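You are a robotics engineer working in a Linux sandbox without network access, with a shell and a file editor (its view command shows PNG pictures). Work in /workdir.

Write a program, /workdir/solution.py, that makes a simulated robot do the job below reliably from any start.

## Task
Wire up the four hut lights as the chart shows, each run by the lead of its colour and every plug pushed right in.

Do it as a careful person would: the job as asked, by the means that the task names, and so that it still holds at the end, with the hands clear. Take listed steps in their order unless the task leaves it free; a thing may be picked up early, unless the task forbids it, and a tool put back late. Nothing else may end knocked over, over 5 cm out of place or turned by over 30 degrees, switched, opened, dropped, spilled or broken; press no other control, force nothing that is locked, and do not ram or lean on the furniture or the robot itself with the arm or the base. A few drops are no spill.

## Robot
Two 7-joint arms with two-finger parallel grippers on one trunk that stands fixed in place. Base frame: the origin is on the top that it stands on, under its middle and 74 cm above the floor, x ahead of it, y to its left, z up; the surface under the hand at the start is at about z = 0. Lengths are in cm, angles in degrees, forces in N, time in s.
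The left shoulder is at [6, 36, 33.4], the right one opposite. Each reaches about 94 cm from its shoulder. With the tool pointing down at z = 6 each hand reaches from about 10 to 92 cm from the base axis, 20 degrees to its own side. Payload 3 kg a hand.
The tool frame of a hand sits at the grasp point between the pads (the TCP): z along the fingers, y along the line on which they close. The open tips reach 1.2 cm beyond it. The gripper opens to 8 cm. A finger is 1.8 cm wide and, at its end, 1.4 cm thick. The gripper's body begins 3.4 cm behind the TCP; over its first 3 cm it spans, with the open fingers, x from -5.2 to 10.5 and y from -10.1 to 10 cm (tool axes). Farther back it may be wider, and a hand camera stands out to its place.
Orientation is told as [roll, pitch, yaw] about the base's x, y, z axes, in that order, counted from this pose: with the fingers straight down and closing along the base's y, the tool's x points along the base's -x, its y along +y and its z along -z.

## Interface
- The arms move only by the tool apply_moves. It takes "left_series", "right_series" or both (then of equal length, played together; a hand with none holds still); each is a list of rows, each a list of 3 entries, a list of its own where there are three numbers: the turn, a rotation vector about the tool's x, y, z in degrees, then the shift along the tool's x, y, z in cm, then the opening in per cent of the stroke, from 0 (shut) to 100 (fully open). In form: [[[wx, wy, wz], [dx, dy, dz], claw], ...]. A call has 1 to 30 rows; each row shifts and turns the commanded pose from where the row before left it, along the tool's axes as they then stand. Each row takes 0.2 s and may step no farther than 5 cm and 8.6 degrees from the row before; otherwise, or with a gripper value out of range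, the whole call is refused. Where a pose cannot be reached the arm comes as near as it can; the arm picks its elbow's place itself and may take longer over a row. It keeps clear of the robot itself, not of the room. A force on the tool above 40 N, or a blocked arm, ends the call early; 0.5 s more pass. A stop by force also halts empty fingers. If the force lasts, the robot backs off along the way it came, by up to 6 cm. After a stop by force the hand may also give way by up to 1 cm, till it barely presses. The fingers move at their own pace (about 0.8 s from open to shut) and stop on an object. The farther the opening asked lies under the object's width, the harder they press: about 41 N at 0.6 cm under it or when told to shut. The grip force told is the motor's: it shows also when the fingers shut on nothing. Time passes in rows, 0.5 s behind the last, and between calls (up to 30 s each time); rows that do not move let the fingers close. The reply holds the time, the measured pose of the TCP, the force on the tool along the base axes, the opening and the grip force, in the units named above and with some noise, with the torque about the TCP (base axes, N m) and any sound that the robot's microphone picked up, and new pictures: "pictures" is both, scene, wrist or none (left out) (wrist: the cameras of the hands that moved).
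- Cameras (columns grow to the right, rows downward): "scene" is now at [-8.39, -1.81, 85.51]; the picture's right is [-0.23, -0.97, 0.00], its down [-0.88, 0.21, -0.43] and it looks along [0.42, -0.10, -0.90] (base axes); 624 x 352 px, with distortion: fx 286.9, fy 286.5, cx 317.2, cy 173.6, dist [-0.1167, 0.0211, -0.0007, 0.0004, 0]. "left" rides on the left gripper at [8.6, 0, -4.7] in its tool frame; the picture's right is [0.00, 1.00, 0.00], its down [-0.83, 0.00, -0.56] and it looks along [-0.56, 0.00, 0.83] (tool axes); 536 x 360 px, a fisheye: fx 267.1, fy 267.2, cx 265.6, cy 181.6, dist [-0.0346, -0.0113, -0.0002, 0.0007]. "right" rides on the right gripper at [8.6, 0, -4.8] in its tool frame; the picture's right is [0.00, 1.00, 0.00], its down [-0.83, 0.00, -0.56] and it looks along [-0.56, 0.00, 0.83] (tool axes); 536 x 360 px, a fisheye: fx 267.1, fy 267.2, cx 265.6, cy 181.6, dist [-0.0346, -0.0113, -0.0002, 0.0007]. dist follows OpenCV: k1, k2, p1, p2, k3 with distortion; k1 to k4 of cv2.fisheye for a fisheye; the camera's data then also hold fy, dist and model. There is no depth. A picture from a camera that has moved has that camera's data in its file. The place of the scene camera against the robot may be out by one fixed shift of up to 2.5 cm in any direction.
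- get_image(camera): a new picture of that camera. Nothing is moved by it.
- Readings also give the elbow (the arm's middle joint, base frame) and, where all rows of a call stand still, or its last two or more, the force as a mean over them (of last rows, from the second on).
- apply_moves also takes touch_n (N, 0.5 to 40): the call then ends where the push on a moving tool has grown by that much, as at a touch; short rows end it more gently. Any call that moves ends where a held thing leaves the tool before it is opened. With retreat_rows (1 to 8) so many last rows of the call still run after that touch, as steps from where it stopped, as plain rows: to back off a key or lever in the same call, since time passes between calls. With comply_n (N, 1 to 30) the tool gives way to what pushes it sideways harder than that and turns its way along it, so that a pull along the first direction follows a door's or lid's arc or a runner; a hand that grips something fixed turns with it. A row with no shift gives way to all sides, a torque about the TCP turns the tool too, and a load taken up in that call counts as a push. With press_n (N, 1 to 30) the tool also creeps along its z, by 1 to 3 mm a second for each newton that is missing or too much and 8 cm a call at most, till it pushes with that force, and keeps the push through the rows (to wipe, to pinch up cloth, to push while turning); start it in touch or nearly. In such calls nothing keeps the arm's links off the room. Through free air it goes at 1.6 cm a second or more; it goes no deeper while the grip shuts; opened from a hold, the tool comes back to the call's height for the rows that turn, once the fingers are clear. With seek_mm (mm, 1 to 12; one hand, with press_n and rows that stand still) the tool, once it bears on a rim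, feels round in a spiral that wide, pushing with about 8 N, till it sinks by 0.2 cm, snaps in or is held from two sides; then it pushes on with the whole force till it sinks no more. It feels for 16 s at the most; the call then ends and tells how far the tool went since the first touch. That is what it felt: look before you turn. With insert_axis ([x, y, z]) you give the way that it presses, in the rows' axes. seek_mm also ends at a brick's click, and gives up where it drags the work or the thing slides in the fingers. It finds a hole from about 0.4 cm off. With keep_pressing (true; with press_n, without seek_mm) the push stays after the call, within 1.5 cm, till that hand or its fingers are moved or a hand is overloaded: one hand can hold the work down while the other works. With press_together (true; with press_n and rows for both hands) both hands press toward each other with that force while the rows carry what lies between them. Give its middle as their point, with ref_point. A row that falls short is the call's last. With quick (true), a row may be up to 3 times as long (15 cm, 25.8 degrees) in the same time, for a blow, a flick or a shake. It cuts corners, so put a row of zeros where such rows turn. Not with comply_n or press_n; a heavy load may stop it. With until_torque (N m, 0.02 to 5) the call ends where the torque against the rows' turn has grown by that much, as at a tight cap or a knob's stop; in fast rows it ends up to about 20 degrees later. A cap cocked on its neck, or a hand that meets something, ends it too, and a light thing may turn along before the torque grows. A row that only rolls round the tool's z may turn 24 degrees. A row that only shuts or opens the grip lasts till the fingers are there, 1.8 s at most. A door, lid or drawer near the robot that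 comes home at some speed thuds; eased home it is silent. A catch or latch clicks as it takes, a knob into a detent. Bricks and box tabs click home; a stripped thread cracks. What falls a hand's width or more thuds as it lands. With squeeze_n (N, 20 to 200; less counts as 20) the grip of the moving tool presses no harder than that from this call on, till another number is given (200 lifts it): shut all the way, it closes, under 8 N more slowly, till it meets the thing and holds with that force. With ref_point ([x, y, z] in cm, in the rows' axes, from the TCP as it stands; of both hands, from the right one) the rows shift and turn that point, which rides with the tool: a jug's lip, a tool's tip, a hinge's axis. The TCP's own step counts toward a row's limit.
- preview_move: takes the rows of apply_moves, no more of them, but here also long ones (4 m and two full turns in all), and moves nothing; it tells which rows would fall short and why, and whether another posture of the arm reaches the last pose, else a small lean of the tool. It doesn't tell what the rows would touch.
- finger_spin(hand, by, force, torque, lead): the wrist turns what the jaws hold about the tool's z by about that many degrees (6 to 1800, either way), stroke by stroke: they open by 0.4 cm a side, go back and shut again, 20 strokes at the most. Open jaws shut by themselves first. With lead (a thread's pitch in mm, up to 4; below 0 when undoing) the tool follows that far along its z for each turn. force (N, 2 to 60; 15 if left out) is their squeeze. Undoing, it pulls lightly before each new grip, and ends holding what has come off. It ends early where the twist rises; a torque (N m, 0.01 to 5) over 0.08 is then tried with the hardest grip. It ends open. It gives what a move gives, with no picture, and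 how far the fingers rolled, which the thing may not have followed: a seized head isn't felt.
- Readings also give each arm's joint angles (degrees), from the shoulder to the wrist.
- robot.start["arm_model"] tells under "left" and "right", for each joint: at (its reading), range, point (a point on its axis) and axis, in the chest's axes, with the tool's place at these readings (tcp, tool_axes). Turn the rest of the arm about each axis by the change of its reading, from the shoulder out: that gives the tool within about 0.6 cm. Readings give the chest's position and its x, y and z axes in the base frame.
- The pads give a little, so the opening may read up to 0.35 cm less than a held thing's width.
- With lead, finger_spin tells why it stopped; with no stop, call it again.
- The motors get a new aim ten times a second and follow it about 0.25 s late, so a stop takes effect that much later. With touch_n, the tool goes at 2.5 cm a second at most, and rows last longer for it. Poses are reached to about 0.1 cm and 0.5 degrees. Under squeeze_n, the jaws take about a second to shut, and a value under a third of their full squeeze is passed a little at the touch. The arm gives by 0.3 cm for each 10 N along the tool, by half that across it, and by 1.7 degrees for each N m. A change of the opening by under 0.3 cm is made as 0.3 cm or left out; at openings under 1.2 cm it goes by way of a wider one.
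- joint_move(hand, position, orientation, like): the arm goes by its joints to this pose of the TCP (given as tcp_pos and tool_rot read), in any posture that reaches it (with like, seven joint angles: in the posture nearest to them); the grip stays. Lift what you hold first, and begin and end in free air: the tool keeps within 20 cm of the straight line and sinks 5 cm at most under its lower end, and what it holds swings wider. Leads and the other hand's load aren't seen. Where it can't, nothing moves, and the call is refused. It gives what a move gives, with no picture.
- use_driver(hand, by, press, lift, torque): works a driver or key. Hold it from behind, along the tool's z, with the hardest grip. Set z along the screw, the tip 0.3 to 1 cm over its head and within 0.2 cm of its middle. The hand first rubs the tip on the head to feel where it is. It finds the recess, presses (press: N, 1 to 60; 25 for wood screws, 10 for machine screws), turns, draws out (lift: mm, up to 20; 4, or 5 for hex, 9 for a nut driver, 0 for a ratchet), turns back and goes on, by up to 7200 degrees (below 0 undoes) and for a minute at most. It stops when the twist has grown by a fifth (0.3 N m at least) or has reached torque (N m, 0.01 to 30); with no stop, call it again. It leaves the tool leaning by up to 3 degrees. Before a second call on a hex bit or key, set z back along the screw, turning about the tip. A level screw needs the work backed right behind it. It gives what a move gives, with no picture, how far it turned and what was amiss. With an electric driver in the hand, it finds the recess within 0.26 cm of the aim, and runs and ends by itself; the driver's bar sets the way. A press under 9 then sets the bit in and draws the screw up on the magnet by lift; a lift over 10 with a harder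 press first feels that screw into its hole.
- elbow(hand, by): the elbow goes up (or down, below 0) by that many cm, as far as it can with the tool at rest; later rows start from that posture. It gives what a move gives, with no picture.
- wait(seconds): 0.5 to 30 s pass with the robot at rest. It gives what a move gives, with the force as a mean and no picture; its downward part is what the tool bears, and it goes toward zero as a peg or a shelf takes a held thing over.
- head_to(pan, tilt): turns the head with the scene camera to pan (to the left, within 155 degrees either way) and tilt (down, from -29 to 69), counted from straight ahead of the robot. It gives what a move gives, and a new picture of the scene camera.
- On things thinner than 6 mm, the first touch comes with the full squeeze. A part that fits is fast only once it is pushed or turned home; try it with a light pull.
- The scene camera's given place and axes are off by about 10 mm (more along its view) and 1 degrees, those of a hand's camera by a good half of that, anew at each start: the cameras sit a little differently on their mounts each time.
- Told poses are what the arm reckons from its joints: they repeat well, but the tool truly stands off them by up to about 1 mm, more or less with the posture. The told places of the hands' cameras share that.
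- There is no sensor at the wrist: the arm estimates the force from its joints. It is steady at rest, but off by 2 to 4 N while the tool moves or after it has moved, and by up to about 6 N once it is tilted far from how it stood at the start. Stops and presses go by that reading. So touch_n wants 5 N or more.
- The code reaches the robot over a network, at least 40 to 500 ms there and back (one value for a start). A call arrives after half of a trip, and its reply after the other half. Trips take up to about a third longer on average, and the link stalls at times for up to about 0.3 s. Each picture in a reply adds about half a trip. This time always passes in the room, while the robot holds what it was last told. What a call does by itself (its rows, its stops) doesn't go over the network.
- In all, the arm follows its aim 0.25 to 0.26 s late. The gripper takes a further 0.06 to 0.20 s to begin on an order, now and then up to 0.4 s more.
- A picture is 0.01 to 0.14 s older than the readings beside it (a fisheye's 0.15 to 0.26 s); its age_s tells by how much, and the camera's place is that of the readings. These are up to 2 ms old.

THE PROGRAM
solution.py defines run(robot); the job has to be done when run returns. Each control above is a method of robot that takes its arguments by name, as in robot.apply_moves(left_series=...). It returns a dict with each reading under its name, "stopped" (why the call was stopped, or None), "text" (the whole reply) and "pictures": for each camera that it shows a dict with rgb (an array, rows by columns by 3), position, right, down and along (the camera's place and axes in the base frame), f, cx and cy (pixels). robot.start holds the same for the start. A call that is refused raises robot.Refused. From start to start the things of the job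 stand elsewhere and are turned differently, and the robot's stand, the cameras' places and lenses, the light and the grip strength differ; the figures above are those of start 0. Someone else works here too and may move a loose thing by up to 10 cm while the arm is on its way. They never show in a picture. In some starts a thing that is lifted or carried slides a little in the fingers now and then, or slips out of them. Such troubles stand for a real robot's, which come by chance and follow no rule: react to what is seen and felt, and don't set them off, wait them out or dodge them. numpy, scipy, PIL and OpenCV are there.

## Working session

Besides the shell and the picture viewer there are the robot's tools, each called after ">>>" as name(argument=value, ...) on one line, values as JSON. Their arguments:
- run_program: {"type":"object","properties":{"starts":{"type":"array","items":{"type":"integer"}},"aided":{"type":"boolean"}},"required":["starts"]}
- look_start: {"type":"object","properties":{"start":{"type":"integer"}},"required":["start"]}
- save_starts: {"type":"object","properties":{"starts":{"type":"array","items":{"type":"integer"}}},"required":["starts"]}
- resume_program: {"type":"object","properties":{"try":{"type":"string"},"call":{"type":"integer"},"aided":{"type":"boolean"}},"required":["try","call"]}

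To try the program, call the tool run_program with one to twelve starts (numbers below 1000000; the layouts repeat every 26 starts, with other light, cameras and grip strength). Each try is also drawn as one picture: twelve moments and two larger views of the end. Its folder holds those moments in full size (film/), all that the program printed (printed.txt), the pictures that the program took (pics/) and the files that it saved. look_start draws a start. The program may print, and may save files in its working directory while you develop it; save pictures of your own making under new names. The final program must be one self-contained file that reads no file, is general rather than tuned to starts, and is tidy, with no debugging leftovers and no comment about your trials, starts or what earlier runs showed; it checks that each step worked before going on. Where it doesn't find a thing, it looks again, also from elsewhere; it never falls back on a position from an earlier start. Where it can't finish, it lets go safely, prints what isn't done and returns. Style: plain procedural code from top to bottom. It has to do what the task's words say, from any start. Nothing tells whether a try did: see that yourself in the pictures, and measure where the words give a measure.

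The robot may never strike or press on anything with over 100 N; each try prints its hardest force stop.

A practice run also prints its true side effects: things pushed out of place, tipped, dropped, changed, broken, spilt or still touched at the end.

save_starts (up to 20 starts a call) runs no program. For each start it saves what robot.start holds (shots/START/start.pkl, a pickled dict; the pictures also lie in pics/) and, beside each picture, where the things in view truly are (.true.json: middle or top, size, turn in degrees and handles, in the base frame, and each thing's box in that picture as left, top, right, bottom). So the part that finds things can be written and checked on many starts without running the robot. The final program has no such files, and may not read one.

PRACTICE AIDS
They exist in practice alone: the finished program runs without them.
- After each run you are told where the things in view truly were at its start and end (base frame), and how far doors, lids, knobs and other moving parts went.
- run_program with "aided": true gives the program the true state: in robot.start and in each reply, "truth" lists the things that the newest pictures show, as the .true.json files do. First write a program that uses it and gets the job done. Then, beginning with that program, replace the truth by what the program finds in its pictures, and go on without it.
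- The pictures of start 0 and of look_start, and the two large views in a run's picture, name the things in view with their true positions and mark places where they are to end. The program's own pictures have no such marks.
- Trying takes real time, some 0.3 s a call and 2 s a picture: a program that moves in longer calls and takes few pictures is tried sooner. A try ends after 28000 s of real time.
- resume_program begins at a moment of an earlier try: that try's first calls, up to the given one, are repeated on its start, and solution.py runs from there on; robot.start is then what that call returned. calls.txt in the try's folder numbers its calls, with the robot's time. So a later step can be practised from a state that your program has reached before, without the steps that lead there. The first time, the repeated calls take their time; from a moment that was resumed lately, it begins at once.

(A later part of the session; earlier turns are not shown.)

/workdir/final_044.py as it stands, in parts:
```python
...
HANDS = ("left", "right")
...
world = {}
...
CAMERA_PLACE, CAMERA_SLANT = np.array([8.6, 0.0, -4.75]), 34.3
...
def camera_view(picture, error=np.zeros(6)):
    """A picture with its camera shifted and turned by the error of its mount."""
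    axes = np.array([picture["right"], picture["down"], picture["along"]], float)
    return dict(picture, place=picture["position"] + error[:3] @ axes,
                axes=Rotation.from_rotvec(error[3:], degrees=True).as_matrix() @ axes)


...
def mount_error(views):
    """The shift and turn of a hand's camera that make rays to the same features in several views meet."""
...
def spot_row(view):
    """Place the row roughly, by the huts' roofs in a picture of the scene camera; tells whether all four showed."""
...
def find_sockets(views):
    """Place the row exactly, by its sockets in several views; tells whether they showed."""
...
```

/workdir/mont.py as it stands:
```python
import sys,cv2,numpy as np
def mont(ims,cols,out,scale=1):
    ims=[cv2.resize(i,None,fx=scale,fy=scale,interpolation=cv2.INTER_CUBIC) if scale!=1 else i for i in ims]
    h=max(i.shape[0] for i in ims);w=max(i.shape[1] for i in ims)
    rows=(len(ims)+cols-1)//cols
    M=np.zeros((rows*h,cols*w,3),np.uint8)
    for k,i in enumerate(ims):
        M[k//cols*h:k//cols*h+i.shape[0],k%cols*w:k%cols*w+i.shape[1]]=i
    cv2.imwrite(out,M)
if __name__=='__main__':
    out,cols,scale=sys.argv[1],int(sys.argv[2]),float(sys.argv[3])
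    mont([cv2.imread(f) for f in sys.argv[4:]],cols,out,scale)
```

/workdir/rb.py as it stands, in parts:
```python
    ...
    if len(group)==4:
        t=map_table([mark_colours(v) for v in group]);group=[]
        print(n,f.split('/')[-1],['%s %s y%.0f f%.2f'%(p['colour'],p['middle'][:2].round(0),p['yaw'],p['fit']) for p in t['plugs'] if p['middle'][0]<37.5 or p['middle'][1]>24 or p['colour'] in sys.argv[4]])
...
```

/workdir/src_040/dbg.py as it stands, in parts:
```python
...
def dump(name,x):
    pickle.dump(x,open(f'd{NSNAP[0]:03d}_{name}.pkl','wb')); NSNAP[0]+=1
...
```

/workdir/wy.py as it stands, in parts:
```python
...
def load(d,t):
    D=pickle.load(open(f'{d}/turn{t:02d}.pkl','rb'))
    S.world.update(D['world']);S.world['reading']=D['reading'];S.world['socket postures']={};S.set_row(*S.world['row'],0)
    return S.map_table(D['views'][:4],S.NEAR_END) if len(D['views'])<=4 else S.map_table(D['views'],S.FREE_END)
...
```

```bash
cd /workdir && sed -i 's/for v in group\]);group/for v in group],NEAR_END);group/' rb.py && rm -f /tmp/rb*.png && python rb.py runs/044_start80026 runs/040_start61124 final_044.py blue 2>&1 | cut -c1-230 | head -120
```

```text
   hover 054_left.json [33.  -4.1 16.5]
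   hover 058_left.json [ 32.1 -10.1  16.5]
0 089_left.json ['red [ 19. -27.] y-124 f0.92', 'red [35. 26.] y86 f0.90', 'yellow [35.  7.] y83 f0.92', 'yellow [ 26. -46.] y-97 f0.90', 'green [21. 14.] y96 f0.90', 'green [ 25. -39.] y-89 f0.90', 'blue [30. 24.] y69 f0.93', 'bl
   hover 096_left.json [34.2  6.7  6.6]
1 125_left.json ['red [ 19. -25.] y-123 f0.92', 'red [35. 26.] y82 f0.92', 'yellow [38. 42.] y-88 f0.88', 'green [21. 14.] y95 f0.88', 'green [ 25. -39.] y-84 f0.88', 'blue [29. 36.] y118 f0.93', 'blue [ 33. -16.] y-93 f0.90', 'bl
   hover 134_left.json [34.2 27.6  6.1]
2 163_left.json ['red [31. 54.] y-111 f0.93', 'yellow [38. 43.] y-94 f0.92', 'green [28. 61.] y123 f0.92', 'green [29.  7.] y-97 f0.88', 'blue [31. 59.] y109 f0.92', 'blue [33.  3.] y-89 f0.90', 'black [ 36. -35.] y-91 f0.90', 'bl
   hover 170_left.json [31.  57.1  6.6]
3 194_left.json ['red [27. 56.] y-133 f0.92', 'yellow [38. 44.] y87 f0.88', 'green [32. 36.] y-82 f0.88', 'blue [34. 32.] y-82 f0.90', 'black [ 37. -35.] y-87 f0.90', 'black [37. 18.] y95 f0.63']
   hover 200_left.json [35.2  2.5  6.1]
4 228_left.json ['red [27. 56.] y-136 f0.93', 'yellow [38. 42.] y-88 f0.88', 'green [32. 36.] y-84 f0.92', 'blue [34. 32.] y-81 f0.93', 'black [41. 39.] y-99 f0.92']
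   hover 236_left.json [32.3 39.1  6.2]
5 263_left.json ['red [25. 11.] y-99 f0.87', 'yellow [38. 43.] y-92 f0.91', 'blue [35. 29.] y-65 f0.92', 'black [41. 37.] y-97 f0.92']
   hover 277_left.json [26.5  5.5  6.2]
6 301_left.json ['red [25. 11.] y-91 f0.88', 'yellow [38. 44.] y-97 f0.90', 'green [27.  6.] y119 f0.93', 'blue [35. 29.] y-65 f0.92', 'black [41. 39.] y-100 f0.93']
   hover 313_right.json [28.1  3.5  6. ]
7 341_right.json ['red [25. 11.] y-92 f0.92', 'red [31. 62.] y91 f0.88', 'yellow [37. 42.] y90 f0.83', 'blue [34. 28.] y-57 f0.84', 'black [40. 35.] y-103 f0.78']
   hover 352_left.json [33.  32.3  5.9]
8 402_left.json ['red [24. 11.] y-89 f0.88', 'yellow [38. 43.] y-93 f0.94', 'blue [35. 31.] y-60 f0.92', 'blue [22.  3.] y-54 f0.88', 'black [41. 37.] y-104 f0.92']
   hover 406_left.json [22.7  2.5  6.6]
9 428_left.json ['red [31. 66.] y88 f0.93', 'red [24. 11.] y-91 f0.88', 'yellow [38. 44.] y83 f0.90', 'blue [36. 31.] y-48 f0.92', 'blue [27. -0.] y-52 f0.92']
   hover 433_left.json [27.2 -1.   6.6]
10 456_left.json ['red [25. 11.] y-91 f0.92', 'red [31. 66.] y88 f0.90', 'yellow [38. 42.] y-89 f0.88', 'blue [36. 32.] y-28 f0.93', 'blue [25. -7.] y-48 f0.90', 'black [41. 39.] y-103 f0.90']
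   hover 460_left.json [25.2 -6.9  6.5]
11 481_left.json ['red [24. 11.] y-91 f0.88', 'yellow [38. 43.] y-96 f0.95', 'blue [36. 32.] y10 f0.90', 'blue [ 27. -13.] y-48 f0.90', 'black [42. 38.] y-98 f0.85']
   hover 489_right.json [33.6 31.9  6.4]
12 515_right.json ['red [25. 11.] y-91 f0.89', 'red [31. 61.] y86 f0.83', 'yellow [37. 41.] y-90 f0.86', 'blue [ 27. -15.] y42 f0.93', 'black [40. 37.] y-108 f0.81']
   hover 520_right.json [ 25.9 -16.9   6. ]
13 546_right.json ['red [25. 11.] y-91 f0.88', 'red [31. 62.] y93 f0.69', 'yellow [37. 40.] y-100 f0.78', 'blue [ 40. -53.] y-92 f0.87', 'black [40. 35.] y-104 f0.87']
14 575_right.json ['red [25. 11.] y-90 f0.83', 'red [31. 61.] y95 f0.74', 'yellow [37. 41.] y-98 f0.87', 'blue [ 40. -53.] y-84 f0.87', 'black [40. 35.] y-97 f0.53']
   hover 581_right.json [24.9 11.9  6.7]
15 604_right.json ['red [29. 39.] y90 f0.92', 'red [ 28. -14.] y-90 f0.87', 'yellow [37. 41.] y-90 f0.89', 'blue [ 40. -53.] y-100 f0.74', 'black [40. 37.] y-108 f0.81']
   hover 613_left.json [28.7 38.9  6.6]
16 637_left.json ['red [31. 49.] y-90 f0.95', 'yellow [38. 44.] y84 f0.90', 'blue [ 42. -55.] y-86 f0.93', 'black [41. 39.] y-101 f0.93']
   hover 643_left.json [41.3 38.2  6.4]
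17 671_left.json ['red [31. 50.] y-90 f0.95', 'yellow [37. 39.] y-91 f0.87', 'blue [ 41. -54.] y-88 f0.90', 'blue [ 39. -44.] y-7 f0.56', 'black [38. 43.] y80 f0.87']
   hover 677_left.json [37.7 40.8  6.6]
18 708_left.json ['red [31. 49.] y-91 f0.95', 'yellow [40. 52.] y88 f0.92', 'yellow [36.  0.] y-136 f0.69', 'blue [ 41. -54.] y-86 f0.92']
   hover 717_right.json [31.8 -1.   6.2]
19 738_right.json ['red [31. 48.] y-98 f0.83', 'yellow [38. 37.] y83 f0.87', 'yellow [ 27. -12.] y-132 f0.79', 'blue [ 40. -53.] y-86 f0.92']
   hover 747_left.json [ 27.5 -10.5   6.4]
20 788_left.json ['red [31. 50.] y-91 f0.93', 'yellow [39. 36.] y70 f0.88', 'blue [ 41. -54.] y-88 f0.90']
   hover 794_left.json [35.7 34.3  5.9]
21 821_left.json ['red [31. 49.] y-90 f0.95', 'blue [ 41. -54.] y-86 f0.92']
   hover 828_left.json [31.2 49.8  6.4]
22 855_left.json ['red [24. 30.] y88 f0.95', 'blue [ 42. -54.] y-86 f0.93']
   hover 867_right.json [24.  25.4  5.9]
23 892_right.json ['blue [ 40. -53.] y-90 f0.93']
   hover 908_left.json [ 26.7 -33.7   6.3]
24 929_left.json ['blue [ 41. -54.] y-84 f0.93', 'black [46. 52.] y155 f0.71']
   hover 937_left.json [ 24.7 -36.7   6.2]
25 960_left.json ['blue [ 41. -55.] y-90 f0.93']
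   hover 967_left.json [ 26.8 -34.1   6.2]
26 988_left.json ['blue [ 41. -55.] y-88 f0.90']
   hover 996_left.json [ 24.7 -37.8   6.2]
27 1020_left.json ['blue [ 41. -55.] y-97 f0.92']
   hover 1027_left.json [ 27.2 -33.9   6.3]
28 1045_left.json ['blue [ 41. -56.] y-94 f0.93']
   hover 1050_left.json [ 27.9 -34.1   6.2]
29 1072_left.json ['blue [ 41. -55.] y-89 f0.92']
   hover 1079_left.json [ 25.3 -37.3   6.2]
30 1100_left.json ['blue [ 41. -56.] y-103 f0.93', 'black [46. 52.] y154 f0.76']
   hover 1107_left.json [ 28.9 -33.1   6.2]
31 1129_left.json ['blue [ 41. -55.] y-89 f0.93']
   hover 1135_left.json [ 23.8 -39.6   6.2]
32 1147_left.json ['blue [ 41. -55.] y-84 f0.93', 'blue [ 39. -43.] y27 f0.51']
   hover 1153_left.json [ 25.1 -37.2   6.2]
33 1174_left.json ['blue [ 41. -56.] y-97 f0.90']
   hover 1181_left.json [ 28.9 -33.1   6.2]
34 1205_left.json ['blue [ 41. -56.] y-88 f0.93', 'black [45. 55.] y162 f0.64']
   hover 1213_right.json [ 23.6 -40.9   6.2]
35 1236_right.json ['blue [ 40. -55.] y101 f0.87']
   hover 1250_left.json [ 24.9 -40.6   6.1]
36 1266_left.json ['blue [ 41. -56.] y-86 f0.91', 'blue [ 39. -44.] y-40 f0.56']
37 1291_left.json ['blue [ 41. -56.] y-85 f0.92']
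   hover 1296_left.json [ 25.1 -37.8   6.2]
38 1314_left.json ['blue [ 41. -56.] y-88 f0.90', 'blue [ 38. -44.] y-56 f0.74']
   hover 1320_left.json [ 25.  -40.    6.2]
39 1338_left.json ['blue [ 41. -56.] y-90 f0.91']
40 1361_left.json ['blue [ 41. -56.] y-89 f0.92']
   hover 1370_right.json [ 24.4 -43.    6.2]
41 1393_right.json ['blue [ 40. -55.] y90 f0.93']
   hover 1406_left.json [ 25.4 -40.8   6.2]
42 1424_left.json ['blue [ 41. -56.] y-86 f0.90']
   hover 1432_right.json [ 24.9 -41.    6.2]
43 1456_right.json ['blue [ 40. -55.] y-97 f0.88']
   hover 1462_right.json [ 29.9 -35.3   6.2]
44 1491_right.json ['blue [ 40. -56.] y-89 f0.82']
   hover 1505_left.json [ 29.8 -35.3   6.3]
45 1535_left.json []
46 1547_left.json []
47 1563_left.json []
48 1578_left.json ['blue [ 41. -57.] y-92 f0.56']
49 1591_left.json []
50 1606_left.json []
51 1621_left.json []
52 1633_left.json ['blue [ 41. -57.] y-97 f0.57']
```

```bash
cd /workdir && python mont.py v/a.png 3 0.6 /tmp/rb08.png /tmp/rb09.png /tmp/rb10.png /tmp/rb11.png /tmp/rb12.png /tmp/rb13.png /tmp/rb23.png /tmp/rb24.png /tmp/rb30.png /tmp/rb38.png /tmp/rb44.png /tmp/rb48.png; ls runs/044_start80026/pics/*.png | sed 's/.*\///' | sort -n | awk -F_ '$1>=510 && $1<=550 || $1>=1520 && $1<=1548' | tr '\n' ' '
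```

```text
511_right.png 515_right.png 520_right.png 537_right.png 540_right.png 543_right.png 546_right.png 1526_left.png 1529_left.png 1532_left.png 1535_left.png 1538_left.png 1541_left.png 1544_left.png 1547_left.png 
```

View /workdir/v/a.png

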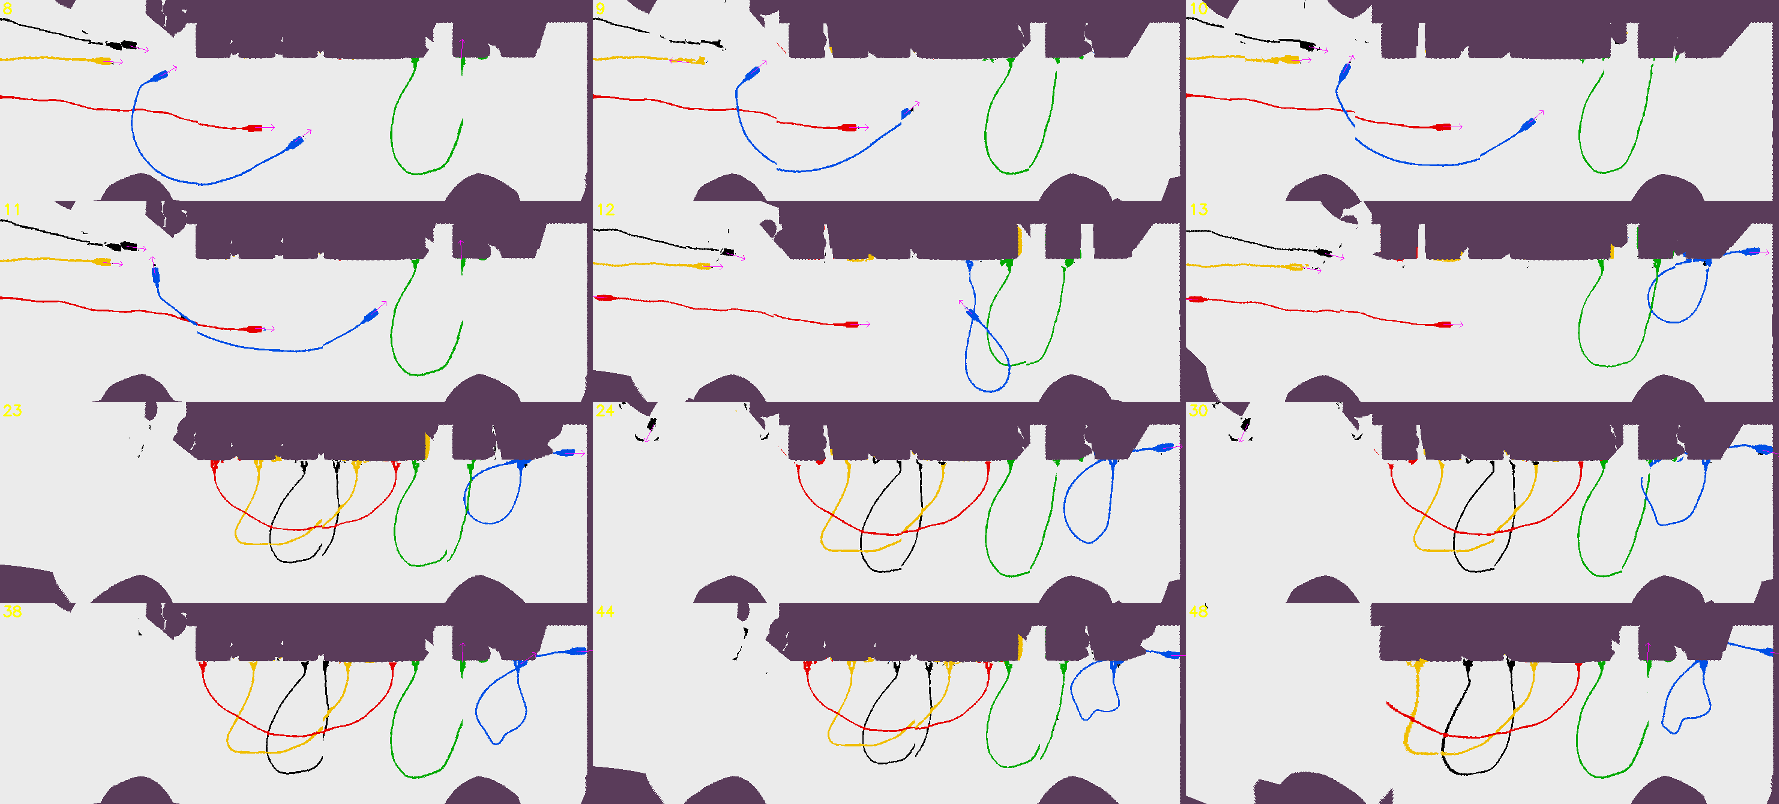

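```bash
cd /workdir && cat > rb2.py <<'E'
# rebuild the state of a run without log:  rb2.py run  -> run/re.pkl (mount,row,groups of views)
import sys,glob,json,pickle
exec(open('/workdir/final_044.py').read())
def pics(d):
    for f in sorted(glob.glob(d+'/pics/*.json'),key=lambda f:int(f.split('/')[-1].split('_')[0])):
        hand=f.split('_')[-1][:-5];n=int(f.split('/')[-1].split('_')[0])
        J=json.load(open(f));rgb=cv2.imread(f[:-4]+'png')[...,::-1].copy()
        p={k:(np.array(v) if isinstance(v,list) else v) for k,v in J.items()};p['rgb']=rgb;p.setdefault('f',p.get('fx'));p['n']=n
        if hand!='scene':
            cam=np.array([[0,1,0],[-.826,0,-.5635],[-.5635,0,.826]]);ax=np.array([p['right'],p['down'],p['along']]).T@cam
            p['tool']=(p['position']-ax@CAMERA_PLACE,ax,2.4)
        p['hand']=hand
        yield p
P=list(pics(sys.argv[1]))
assert spot_row(camera_view([p for p in P if p['hand']=='scene'][0]))
Q=[p for p in P if p['n']>0 and p['hand']!='scene']
V={h:[camera_view(p) for p in Q[:14] if p['hand']==h] for h in HANDS}
print({h:len(V[h]) for h in V})
mount={h:mount_error(V[h]) for h in HANDS};print(mount)
print(find_sockets([camera_view(v,mount[h]) for h in HANDS for v in V[h] if v['along'][0]>0.4]),world['row'])
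pickle.dump(dict(mount=mount,row=world['row'],views={p['n']:camera_view(p,mount[p['hand']]) for p in Q}),open('/tmp/re.pkl','wb'))
E
python rb2.py runs/044_start80026 && python - <<'E'
import cv2,sys
sys.path.insert(0,'/workdir')
from mont import mont
ims=[]
for n in ('515_right','520_right','546_right','892_right','908_left','929_left','1266_left','1491_right','1535_left'):
    i=cv2.imread(f'/workdir/runs/044_start80026/pics/{n}.png')[::-1,::-1].copy();cv2.putText(i,n,(4,18),0,.6,(255,0,255),2);ims.append(i)
mont(ims,3,'/workdir/v/b.png',1.1)
E
```

```text
{'left': 7, 'right': 7}
{'left': array([-0.56990477, -0.29645588,  1.96674051,  0.07019861, -0.0819502 ,
       -0.35604434]), 'right': array([ 0.25096786,  0.3433878 , -0.79067785, -0.33603341, -0.05285539,
       -0.47070694])}
True (array([ 39.56339167, -13.56302728,   0.        ]), -0.002634466263245372)
```

View /workdir/v/b.png

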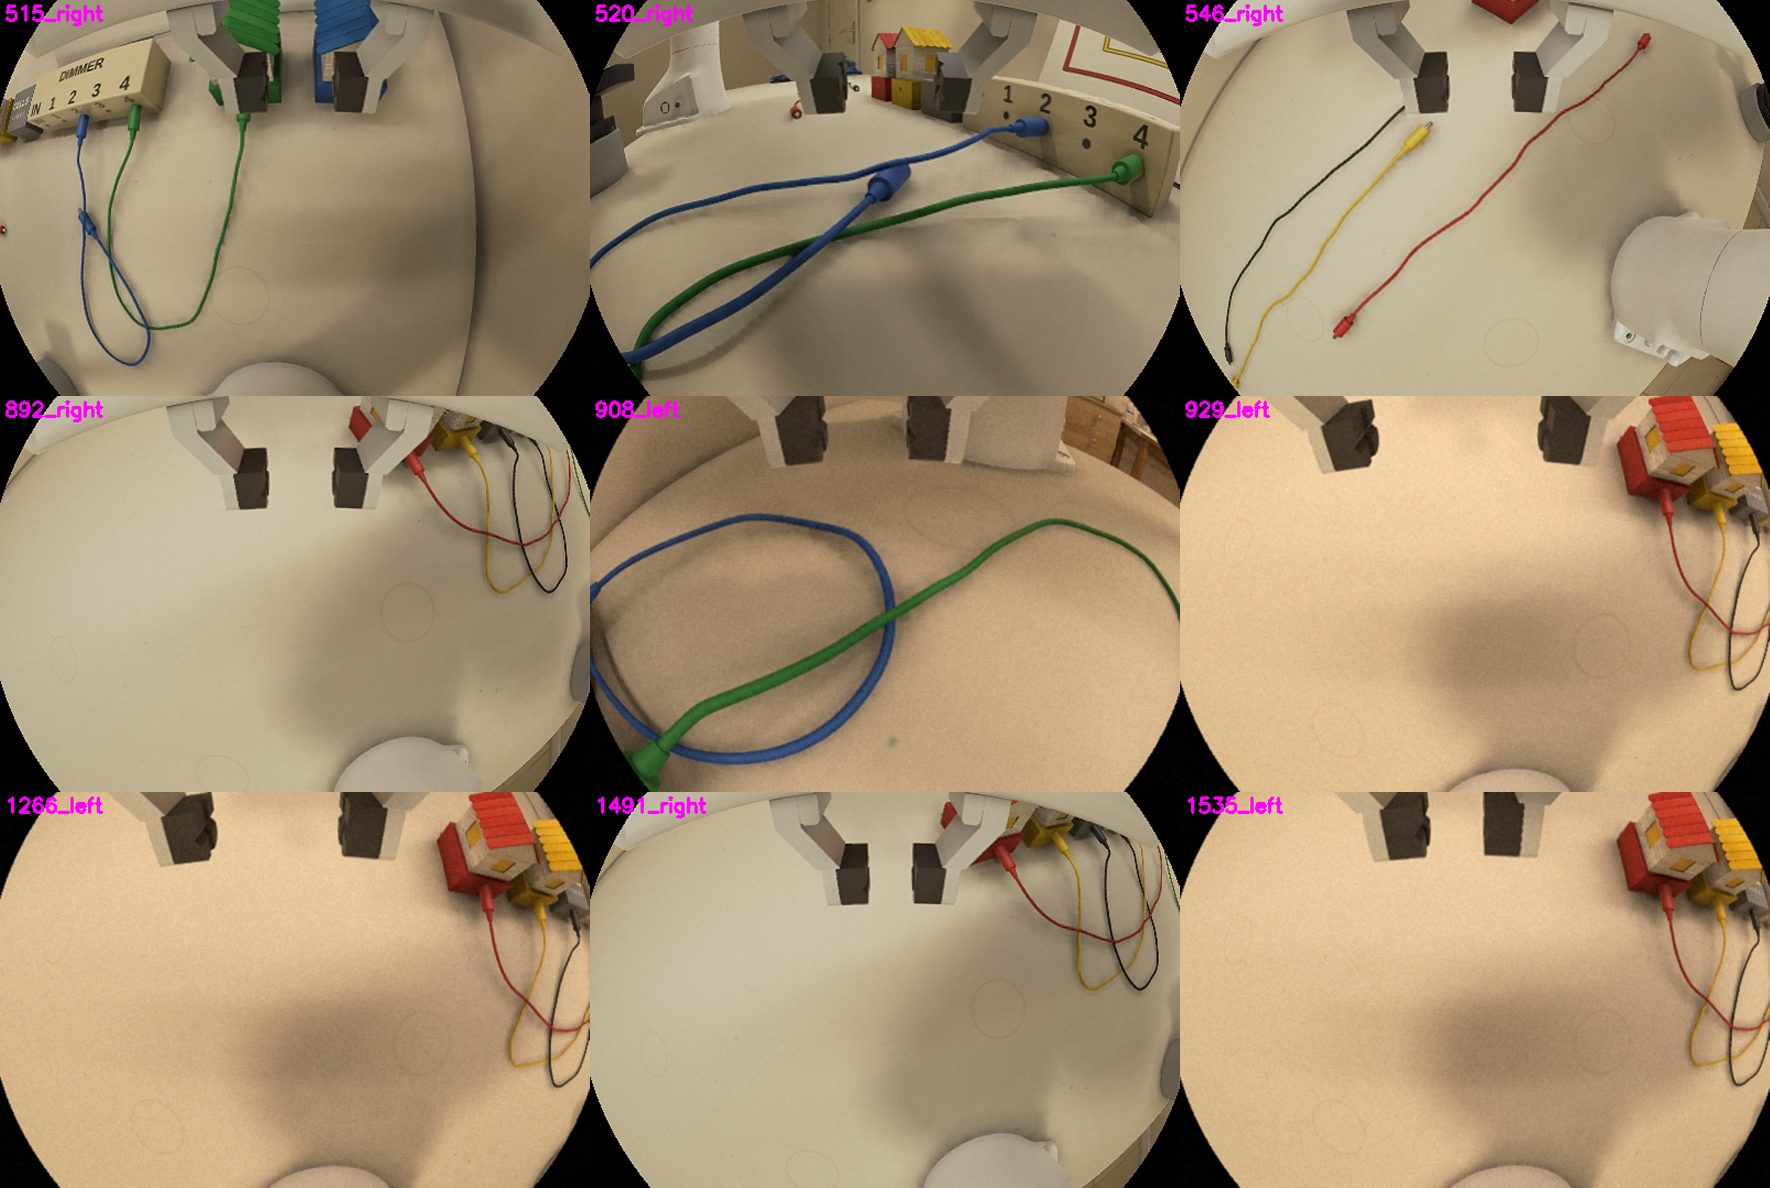

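```bash
cd /workdir && ls && cmp solution.py final_044.py && wc -l solution.py src/*.py && python lint.py solution.py | grep -v shadows
```

```text
allturns.py
ba.py
bh.py
bh2.py
bk.py
bk2.py
cam.py
cf.py
ch.py
dry.py
e0_left.npy
e0_right.npy
ed.py
ex.py
ex_bench.py
ex_cam.py
ex_ins.py
ex_lost.py
ex_peek.py
fake.py
feas.py
feas2.py
feas3.py
fin.sh
final_032.py
final_041.py
final_044.py
good_024.py
good_031.py
gs.py
hd.py
hf.py
hp.py
hq.py
huts.py
hv.py
ik.py
kin.py
lay.py
lay2.py
ld.py
lg.sh
lib0.py
lint.py
mc.py
mc_old.py
mcc.py
mk.sh
mont.py
nc.py
old_sol.py
ov.py
pics
pl.py
pm.py
pt.py
pt2.py
raw.py
rb.py
rb2.py
rf.py
rf2.py
ro.py
runs
sc.py
sc2.py
sd.py
sd2.py
shots
show.py
solution.py
sp.py
src
src_013
src_015
src_016
src_021
src_022
src_027
src_031
src_032
src_040
src_old
st.py
start0
sy.sh
syn.py
t1.py
t2.py
t3.py
t4.py
t5.py
t6.py
t7.py
t8.py
t9.py
tm.sh
tw.py
v
vis.py
wh.py
wy.py
  1720 solution.py
    36 src/dbg.py
    52 src/dbg2.py
    59 src/p0_head.py
   355 src/p1_kin.py
   113 src/p2_move.py
   114 src/p3_see.py
   127 src/p4_row.py
   235 src/p5_leads.py
   363 src/p6_choose.py
   354 src/p7_act.py
  3528 total
unused top {'run'}
no doc: ['unit', 'heading', 'yaw_of', 'wrap', 'tool_places', 'reading', 'joints', 'finger_gap', 'tool_pose', 'to_pixels', 'to_rays', 'level_grid', 'at_socket', 'marks_in', 'on_map', 'marks_on', 'plug_block', 'seated_ends', 'free_sockets', 'plugs_of', 'seated_block', 'run']
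```

```bash
cd /workdir && cat src/p6_choose.py
```

```text
# ---------------------------------------------------------------- choosing what to do

# Grips, each as the hand's turn off the lead's direction and the opening that this takes.
PLUG_GRIPS = (0, 2.4), (20, 3.3), (-20, 3.3), (40, 4.6), (-40, 4.6)
TOWING_GRIPS = PLUG_GRIPS + ((90, 5.8),)
CORD_GRIPS = (0, 1.6), (30, 2.6), (-30, 2.6), (50, 3.8), (-50, 3.8)
GRIP_GAP, HOVER, PUSH = 2.4, 5.0, 20

# For each tilt of the hand that puts a plug in, how far behind the barrel's middle the TCP lies.
GRIP_BEHIND = {12: 0.45, 30: 0.72}

# The leads are wired from right to left. All but the first wait left of the row, side by side in lanes and with
# their near plugs in a staircase: these are the lanes, and how far along the row their far plugs lie.
LANES, DEPTHS = (-17.0, -6.0, 1.0, 8.0), (97, 103, 109, 115)


def free_sockets(colour):
    return [name for name in world["wiring"][colour] if name not in world["seated"]]


def plugs_of(table, colour):
    return [plug for plug in table["plugs"] if plug["colour"] == colour]


def cord_anchor(name):
    """Where the cord leaves a plug that sits in this socket."""
    return at_socket(name, BARREL_HALF - BOOT_END)


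def tried(*tags, near=None):
    """How often a step with these tags has fallen short of seating a plug; only near these points, if any are given."""
    return sum((near is None or np.linalg.norm((near - place)[..., :2], axis=-1) < 2.5) * 1
               for done, place in world["tried"] if set(tags) <= done)


def unease(table, colour, points):
    """How awkward a plug would be to pick up at these points: by the row or the robot, far out, or among leads."""
    behind, along = row_coordinates(points)
    apart = np.linalg.norm(points[..., None, :2] - [SHOULDER["left"][:2], SHOULDER["right"][:2], (0, 0)], axis=-1)
    return (np.maximum(behind + 10.5, 0) / 2 * (along < 43) + np.maximum([24, 24, 19] - apart, 0).sum(-1) / 5
            + np.maximum(-22 - along, 0) / 15 + np.maximum(along - 54, 0) / 6
            + 5 * on_map(table, table["crowding"][colour], points, 0) + 0.7 * tried(colour, near=points))


def seated_block(name):
    return block(at_socket(name, 2.3) - 1.3 * UP, world["row"][1], [4.6, 1.3, 4.0])


def obstacles(table, but=None):
    """The plugs, seated and loose, as boxes."""
    loose = [plug_block(plug) for plug in table["plugs"] if plug is not but]
    return [seated_block(name) for name in world["seated"]] + loose


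def tcp_height(tips, tilt):
    """How high the TCP is when the lowest corner of the tilted fingers is at the height tips."""
    return tips + 1.2 * np.cos(np.radians(tilt)) + 0.9 * abs(np.sin(np.radians(tilt)))


def grip_poses(grip):
    """The tool's poses above a grip and at it; None where the hand has no room."""
    axes = tool_axes(grip["yaw"], grip["tilt"])
    position = grip["point"] + axes[:, 2] * (tcp_height(grip["tips"], grip["tilt"]) - grip["point"][2]) / axes[2, 2]
    poses = [(position - HOVER * axes[:, 2], axes), (position, axes)]
    return poses if all(hand_room(*pose, grip["gap"], grip["things"]) > 0.3 for pose in poses[::-1]) else None


def socket_poses(name, axes, held):
    """Tool poses above and before a socket, right before it and in it, for a plug whose middle is at held."""
    home, back = at_socket(name, BARREL_HALF) - axes @ held, -heading(world["row"][1])
    return [(home + 2.6 * back + 2.5 * UP, axes), (home + 1.5 * back, axes), (home, axes)]


def in_hand(tilt, along=0.0):
    """A point on a held plug's axis, in the tool's frame."""
    return tool_axes(0, tilt).T @ [GRIP_BEHIND[tilt] + along, 0, -0.9]


def socket_postures(hand, name, tilt):
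    """Postures from which a plug held at this tilt goes into a socket, and their costs."""
    if (hand, name, tilt) not in world["socket postures"]:
        goals, costs = [np.zeros((0, 7))], [np.zeros(0)]
        neighbours = [seated_block(other) for other in SOCKETS if other != name]
        for roll in (0, -5, 5, -10, 10, -16, 16):
            poses = socket_poses(name, tool_axes(world["row"][1], tilt, roll), in_hand(tilt))
            if hand_room(*poses[-1], GRIP_GAP, neighbours) > -0.2:
                postures, cost = good_postures(hand, poses, GRIP_GAP)
                goals.append(postures)
                costs.append(cost + abs(roll) / 40)
        world["socket postures"][hand, name, tilt] = np.vstack(goals), np.concatenate(costs)
    return world["socket postures"][hand, name, tilt]


def leash_of(colour, held_end, used=0.0, track=()):
    """Where the lead is fast, how much cord is free, where that cord ends in the tool's frame, and its track."""
    for name in seated_ends(colour):
        return cord_anchor(name), CORD_LENGTH - 2.5 - used, held_end, ()
    return np.zeros(3), 1000.0, held_end, track


def track_in(point, name):
    """Two points to pass on a long pull to a socket, which lay the cord well before the row."""
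    start, end = row_coordinates(point)[1], max(SOCKETS[name] + 6, -12)
    return [on_row(-12, min(start - 15, 28)), on_row(-14, end)] if start > end + 20 else ()


def track_out(point, berth):
    """Two points to pass on the pull to a berth: between the row's end and the left arm's foot, then into the lane."""
    (behind, along), lane = row_coordinates(point), row_coordinates(berth)[0]
    along = max(along + 4, ROW_END)
    return [on_row(np.clip(behind + lane / 3, -10.5, -7.5), along), on_row(max(lane - 3, -11), along + 20)]


def plugging_cost(table, plug, name):
    """What putting a plug into this socket does to the lead's other end, or to the plugs that its loop will cover."""
    colour, alongs = plug["colour"], [SOCKETS[end] for end in world["wiring"][plug["colour"]]]
    others = [other for other in table["plugs"] if other is not plug]
    if seated_ends(colour):
        return 0.25 * sum(min(alongs) - 3 < row_coordinates(other["middle"])[1] < max(alongs) + 3 for other in others)
    twisted = (SOCKETS[name] > np.mean(alongs)) != (plug["yaw"] > world["row"][1])
    for mate in (other for other in others if other["colour"] == colour):
        cord = (mate["middle"] - cord_anchor(name)) * [1, 1, 0]
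        slack = CORD_LENGTH - np.linalg.norm(cord)
        moved = mate["middle"] + unit(cord) * min(slack, 0.4 * slack)
        worse = unease(table, colour, moved) - unease(table, colour, mate["middle"])
        overtaken = max(row_coordinates(plug["middle"])[1] - max(row_coordinates(mate["middle"])[1], NEAR_END), 0)
        return 4.0 * twisted + max(slack, 0) / 20 + max(-slack, 0) / 50 + 0.6 * worse + overtaken / 5
    return 4.0 * twisted + 0.5


def plugging_ideas(table, plug):
    """Ways to pick a plug up as it lies and put it in; the tips stay above any other cord that lies beside it."""
    colour, things = plug["colour"], obstacles(table, plug)
    costs = {name: plugging_cost(table, plug, name) for name in free_sockets(colour)}
    for (turn, gap), tilt in itertools.product(PLUG_GRIPS, GRIP_BEHIND):
        yaw, reach = plug["yaw"] + turn, gap / 2 + 1.7
        beside = foreign(marks_on(table, patch(plug["middle"], yaw, (-1.8, 1.0), (-reach, reach))), colour).sum() > 3
        tips = 0.33 if beside else 0.12
        back = GRIP_BEHIND[tilt] - (tcp_height(tips, tilt) - PLUG_RADIUS) * np.tan(np.radians(tilt))
        grip = {"plug": plug, "part": "plug", "point": plug["middle"] - back * heading(plug["yaw"]), "back": back,
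                "yaw": yaw, "tilt": tilt, "gap": gap, "tips": tips, "things": things, "widths": (1.0, 1.4)}
        for name, hand in itertools.product(costs, HANDS):
            cost = (costs[name] + abs(turn) / 80 + beside * tilt / 30 + 0.1 * (tilt > 12) + 12 * plug["covered"]
                    + 0.4 * tried(name, hand, tilt) + tried(colour, "plug", near=plug["middle"]))
            yield {"cost": cost, "grip": grip, "hand": hand, "socket": name,
                   "leash": leash_of(colour, in_hand(tilt, BOOT_END), track=track_in(plug["middle"], name))}


def landings(table, plugs, point, trails):
    """The best few places to draw a point of a lead to, with costs; trails are the lengths from it to the plugs."""
    colour = plugs[0]["colour"]
    spots = on_row(*(-np.mgrid[10:23:2, -54:28:3].reshape(2, -1, 1)), point[2])
    anchor, length, *_ = leash_of(colour, None, trails[0])
    way = np.linalg.norm(spots - point, axis=1)
    costs = way / 80 + 99 * ((way < 6) | (np.linalg.norm(spots - anchor, axis=1) > length - 2))
    others = np.array([other["middle"] for other in table["plugs"] if other["colour"] != colour]).reshape(-1, 3)
    costs += 0.3 * unease(table, colour, spots)
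    for plug, trail in zip(plugs, trails):
        middles = np.tile(plug["middle"], (len(spots), 1))
        for share in np.linspace(0, 1, 20):
            pull = (point + share * (spots - point) - middles) * [1, 1, 0] + 1e-6
            middles += unit(pull) * np.maximum(np.linalg.norm(pull, axis=1, keepdims=True) - trail, 0)
        pushed = np.linalg.norm(point - plug["middle"]) - np.linalg.norm(spots - middles, axis=1)
        freed = np.minimum(np.linalg.norm(middles - plug["middle"], axis=1) / 6, 1)
        relief = unease(table, colour, plug["middle"]) if len(plugs) == 2 else -1.0
        costs += (unease(table, colour, middles) - relief + np.maximum(pushed, 0) / 8
                  - freed * min(12 * plug["covered"] + 2 * (not plug["fit"]), 3))
        apart = np.linalg.norm(np.linspace(spots, middles, 25)[:, :, None] - others, axis=-1).min(0)
        costs += np.maximum(1 - apart / (4 if trail else 8), 0).sum(1)
    best = []
    for i in np.argsort(costs):
        if len(best) < 4 and costs[i] < 9 and all(np.linalg.norm(spots[i] - spot) > 7 for _, spot in best):
            best.append((costs[i], spots[i]))
    return best


def towing_holds(table, plugs):
    """The places on a lead to draw it by: part, plug, point, the lead's direction there, lengths to the plugs, cost."""
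    for plug in (plug for plug in plugs if plug["fit"]):
        trails = [(np.linalg.norm(other["middle"] - plug["middle"]) + CORD_LENGTH + 4) / 2 * (other is not plug)
                  for other in plugs]
        yield "plug", plug, plug["middle"], plug["yaw"], trails, 12 * plug["covered"]
    anchors = [cord_anchor(name) for name in seated_ends(plugs[0]["colour"])]
    points, yaws, lengths = trace_cord(table, plugs[0]["colour"], [plug["middle"] for plug in plugs] + anchors)
    if anchors:
        lengths = np.maximum(lengths[:1], CORD_LENGTH - lengths[1:])
    for point, yaw, trails in zip(points, yaws, lengths.T):
        if 4.5 < trails.min() < 36:
            yield "cord", plugs[trails.argmin()], point, yaw, np.minimum(trails, CORD_LENGTH), 0.9


def towing_ideas(table, plugs, berth=None):
    """Ways to draw a lead, by a plug or by its cord, to its berth or else to where its plugs are easier to pick up."""
    colour = plugs[0]["colour"]
    for part, plug, point, along, trails, risk in towing_holds(table, plugs):
        if berth is None:
            spots = landings(table, plugs, point, trails)
        elif plug is max(plugs, key=lambda plug: plug["middle"][1]) and min(trails) < 20:
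            spots = [(min(trails) / 20, berth - min(trails) * heading(world["row"][1] + 90) + point[2] * UP)]
        else:
            continue
        things = obstacles(table, plug if part == "plug" else None)
        leash = leash_of(colour, np.zeros(3), trails[0], () if berth is None else track_out(point, berth))
        risk += 1.2 + 0.3 * tried(colour, "tow") + tried(colour, part, "tow", near=point)
        for turn, gap in TOWING_GRIPS if part == "plug" else CORD_GRIPS:
            under = marks_on(table, patch(point, along + turn, (-1.0, 1.0), (-gap / 2 - 1.6, gap / 2 + 1.6)))
            beside = foreign(under, colour).sum() > 2
            if part == "cord" and (beside or (under == MARK[colour]).mean() > 0.2):
                continue
            for yaw, tilt in itertools.product((along + turn, along + turn + 180), (8, 30, -12)):
                grip = {"plug": plug, "part": part, "point": point, "back": 0.0, "yaw": yaw, "tilt": tilt, "gap": gap,
                        "tips": 0.33 if part == "plug" else -0.05, "things": things,
                        "widths": (0.9, 4.8) if part == "plug" else (0.12, 0.6)}
                slippery = abs(turn) / 100 + (turn == 90) + abs(tilt - 8) / (150 if part == "plug" else 40)
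                for (cost, spot), hand in itertools.product(spots, HANDS):
                    yield {"cost": cost + risk + slippery + 0.2 * beside, "grip": grip, "hand": hand, "socket": None,
                           "spot": spot, "far": berth is not None, "leash": leash}


def release_gap(grip):
    """How far the fingers open to let go: well away from a cord, which may spring up and catch on a pad."""
    return max(grip["gap"], 5.0 * (grip["part"] == "cord"))


def endings(idea):
    """The ways in which a step may end: the poses where a tow lets go, and the arm's postures there or at the socket.

    A towing hand best turns with the cord, but any other turn will do."""
    grip = idea["grip"]
    if idea["socket"]:
        yield None, socket_postures(idea["hand"], idea["socket"], grip["tilt"])
        return
    ends = [cord_anchor(name) - 14 * heading(world["row"][1]) for name in seated_ends(grip["plug"]["colour"])]
    ends += [grip["point"]] * idea["far"]
    swing = sum(wrap(yaw_of(idea["spot"] - end) - grip["plug"]["yaw"]) for end in ends if grip["part"] == "plug")
    swing += wrap(2 * (grip["plug"]["yaw"] - grip["yaw"])) / 2 * (grip["gap"] < 5.5 and grip["part"] == "plug")
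    turns = [swing, swing / 2, 0, 50, -50]
    for turn in (turn for k, turn in enumerate(turns) if all(abs(turn - other) > 20 for other in turns[:k])):
        poses = grip_poses(dict(grip, point=idea["spot"], yaw=grip["yaw"] + turn, tips=grip["tips"] + 0.35,
                                gap=release_gap(grip)))
        if poses:
            yield poses, good_postures(idea["hand"], poses, release_gap(grip))


def with_postures(idea):
    """The idea with the postures to start from and what they cost; None if the arm can't take those at both ends."""
    grip, hand = idea["grip"], idea["hand"]
    if "poses" not in grip:
        grip["poses"] = grip_poses(grip)
    if not grip["poses"] or (idea["socket"] and not len(socket_postures(hand, idea["socket"], grip["tilt"])[1])):
        return None
    if hand not in grip:
        grip[hand] = good_postures(hand, grip["poses"], grip["gap"])
    for _, goals in endings(idea) if len(grip[hand][1]) else ():
        if len(goals[1]):
            costs = grip[hand][1] + (cdist(grip[hand][0], goals[0]) / 400 + goals[1]).min(1)
            cost = idea["cost"] + costs.min() + 0.25 * (hand != world["hands"][0])
            return dict(idea, starts=(grip[hand][0], costs), cost=cost)
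    return None


def with_route(way):
    """The way with one posture to start from, if the arm can get there and carry the lead on from there; else None."""
    hand, grip, (postures, costs) = way["hand"], way["grip"], way["starts"]
    usable = costs < costs.min() + 1.3
    for drop, goals in endings(way):
        for _ in range(2):
            if not usable.any() or not len(goals[1]):
                break
            path = plan_carry(hand, (postures[usable], costs[usable]), goals, way["leash"])
            if path is None:
                break
            approach = plan_travel(hand, joints(hand), path[:1], np.zeros(1), grip["gap"], PARK[OTHER[hand]], 4)
            if approach:
                return dict(way, approach=approach, path=path, drop=drop, goals=goals)
            usable &= abs(postures - path[0]).max(1) > 40
    return None


def unseen_plug(table, colour):
    """A stand-in for a plug that no view shows: the far end of what shows of its cord."""
    known = [plug["middle"] for plug in plugs_of(table, colour)]
    known += [cord_anchor(name) for name in seated_ends(colour)] + [on_row(-15, 0)]
    points, _, (lengths,) = trace_cord(table, colour, known[:1])
    if not (lengths < 60).any():
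        return []
    end = points[np.where(lengths < 60, lengths, 0).argmax()]
    return [{"colour": colour, "middle": end + PLUG_RADIUS * UP, "yaw": 0.0, "fit": 0, "covered": 0}]


def share_out_berths(table):
    """Where each waiting lead's far plug is to lie: in lanes that keep the order in which the leads lie now."""
    def depth(colour):
        behind, along = row_coordinates(table["grid"][table["marks"] == MARK[colour]])
        return np.median(np.r_[behind[along > 5], -15])

    waiting = list(world["wiring"])[1:]
    lanes = waiting[:1] + sorted(waiting[1:], key=depth)
    return {colour: on_row(LANES[lanes.index(colour)], along) for colour, along in zip(waiting, DEPTHS)}


def in_the_way(table, colour):
    """Whether a lead lies before the row, or has at least not been drawn away from it."""
    plugs = plugs_of(table, colour)
    if not plugs or (row_coordinates(table["grid"][table["marks"] == MARK[colour]])[1] > NEAR_END - 3).sum() > 10:
        return False
    alongs = [row_coordinates(plug["middle"])[1] for plug in plugs]
    return min(alongs) < ROW_END - 4 or (max(alongs) < 55 and all(plug["yaw"] > 0 for plug in plugs))


def due_lead_missing(table):
    """Whether no plug shows of the lead that is to be wired next."""
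    unfinished = [colour for colour in world["wiring"] if free_sockets(colour)]
    return not plugs_of(table, min(unfinished, key=lambda colour: len(free_sockets(colour))))


def tasks(table):
    """What there is to do, as (extra cost, colour, berth): finish a lead, clear the table, then begin the next one."""
    order = list(world["wiring"])
    begun = [colour for colour in order if len(seated_ends(colour)) == 1]
    loose = [colour for colour in order if not seated_ends(colour)]
    astray = [colour for colour in loose[1:] if in_the_way(table, colour)]
    for colour in begun:
        yield 0.0, colour, None
    for colour in astray:
        berth = world["berths"][colour]
        yield 8.0 * bool(begun) + (LANES[-1] - row_coordinates(berth)[0]) / 20, colour, berth
    for place, colour in enumerate(loose):
        wait = min(place, 1) * (6.0 if loose[0] in order[:2] else 2.0)
        yield 8.0 * bool(begun) + 9.0 * bool(astray) + wait * (colour not in astray), colour, None


def ideas_for(table, colour, berth):
    """All ideas for one lead: to plug it in or draw it into reach, or else to draw it to this berth."""
    plugs = plugs_of(table, colour)
    ideas = [idea for plug in plugs if berth is None for idea in plugging_ideas(table, plug)]
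    if len(plugs) < len(free_sockets(colour)) and all(row_coordinates(plug["middle"])[1] < ROW_END for plug in plugs):
        plugs += unseen_plug(table, colour)
    return ideas + (list(towing_ideas(table, plugs, berth)) if plugs else [])


def choose_step(table):
    """The cheapest next step. Ideas are worked out best first, and only as far as it takes to tell."""
    numbers, routes = itertools.count(), 0
    queue = sorted((extra - 3, next(numbers), {"task": task, "extra": extra}) for extra, *task in tasks(table))
    while queue and routes < 12:
        _, number, idea = heapq.heappop(queue)
        if "task" in idea:
            for new in ideas_for(table, *idea["task"]):
                new["cost"] += idea["extra"]
                heapq.heappush(queue, (new["cost"] + 0.8, next(numbers), new))
        elif "starts" not in idea:
            way = with_postures(idea)
            if way:
                heapq.heappush(queue, (way["cost"], number, way))
        elif len(idea["grip"][idea["hand"]][1]):
            way, routes = with_route(idea), routes + 1
            if way:
                return way
            idea["grip"][idea["hand"]] = (), ()
    return None
```

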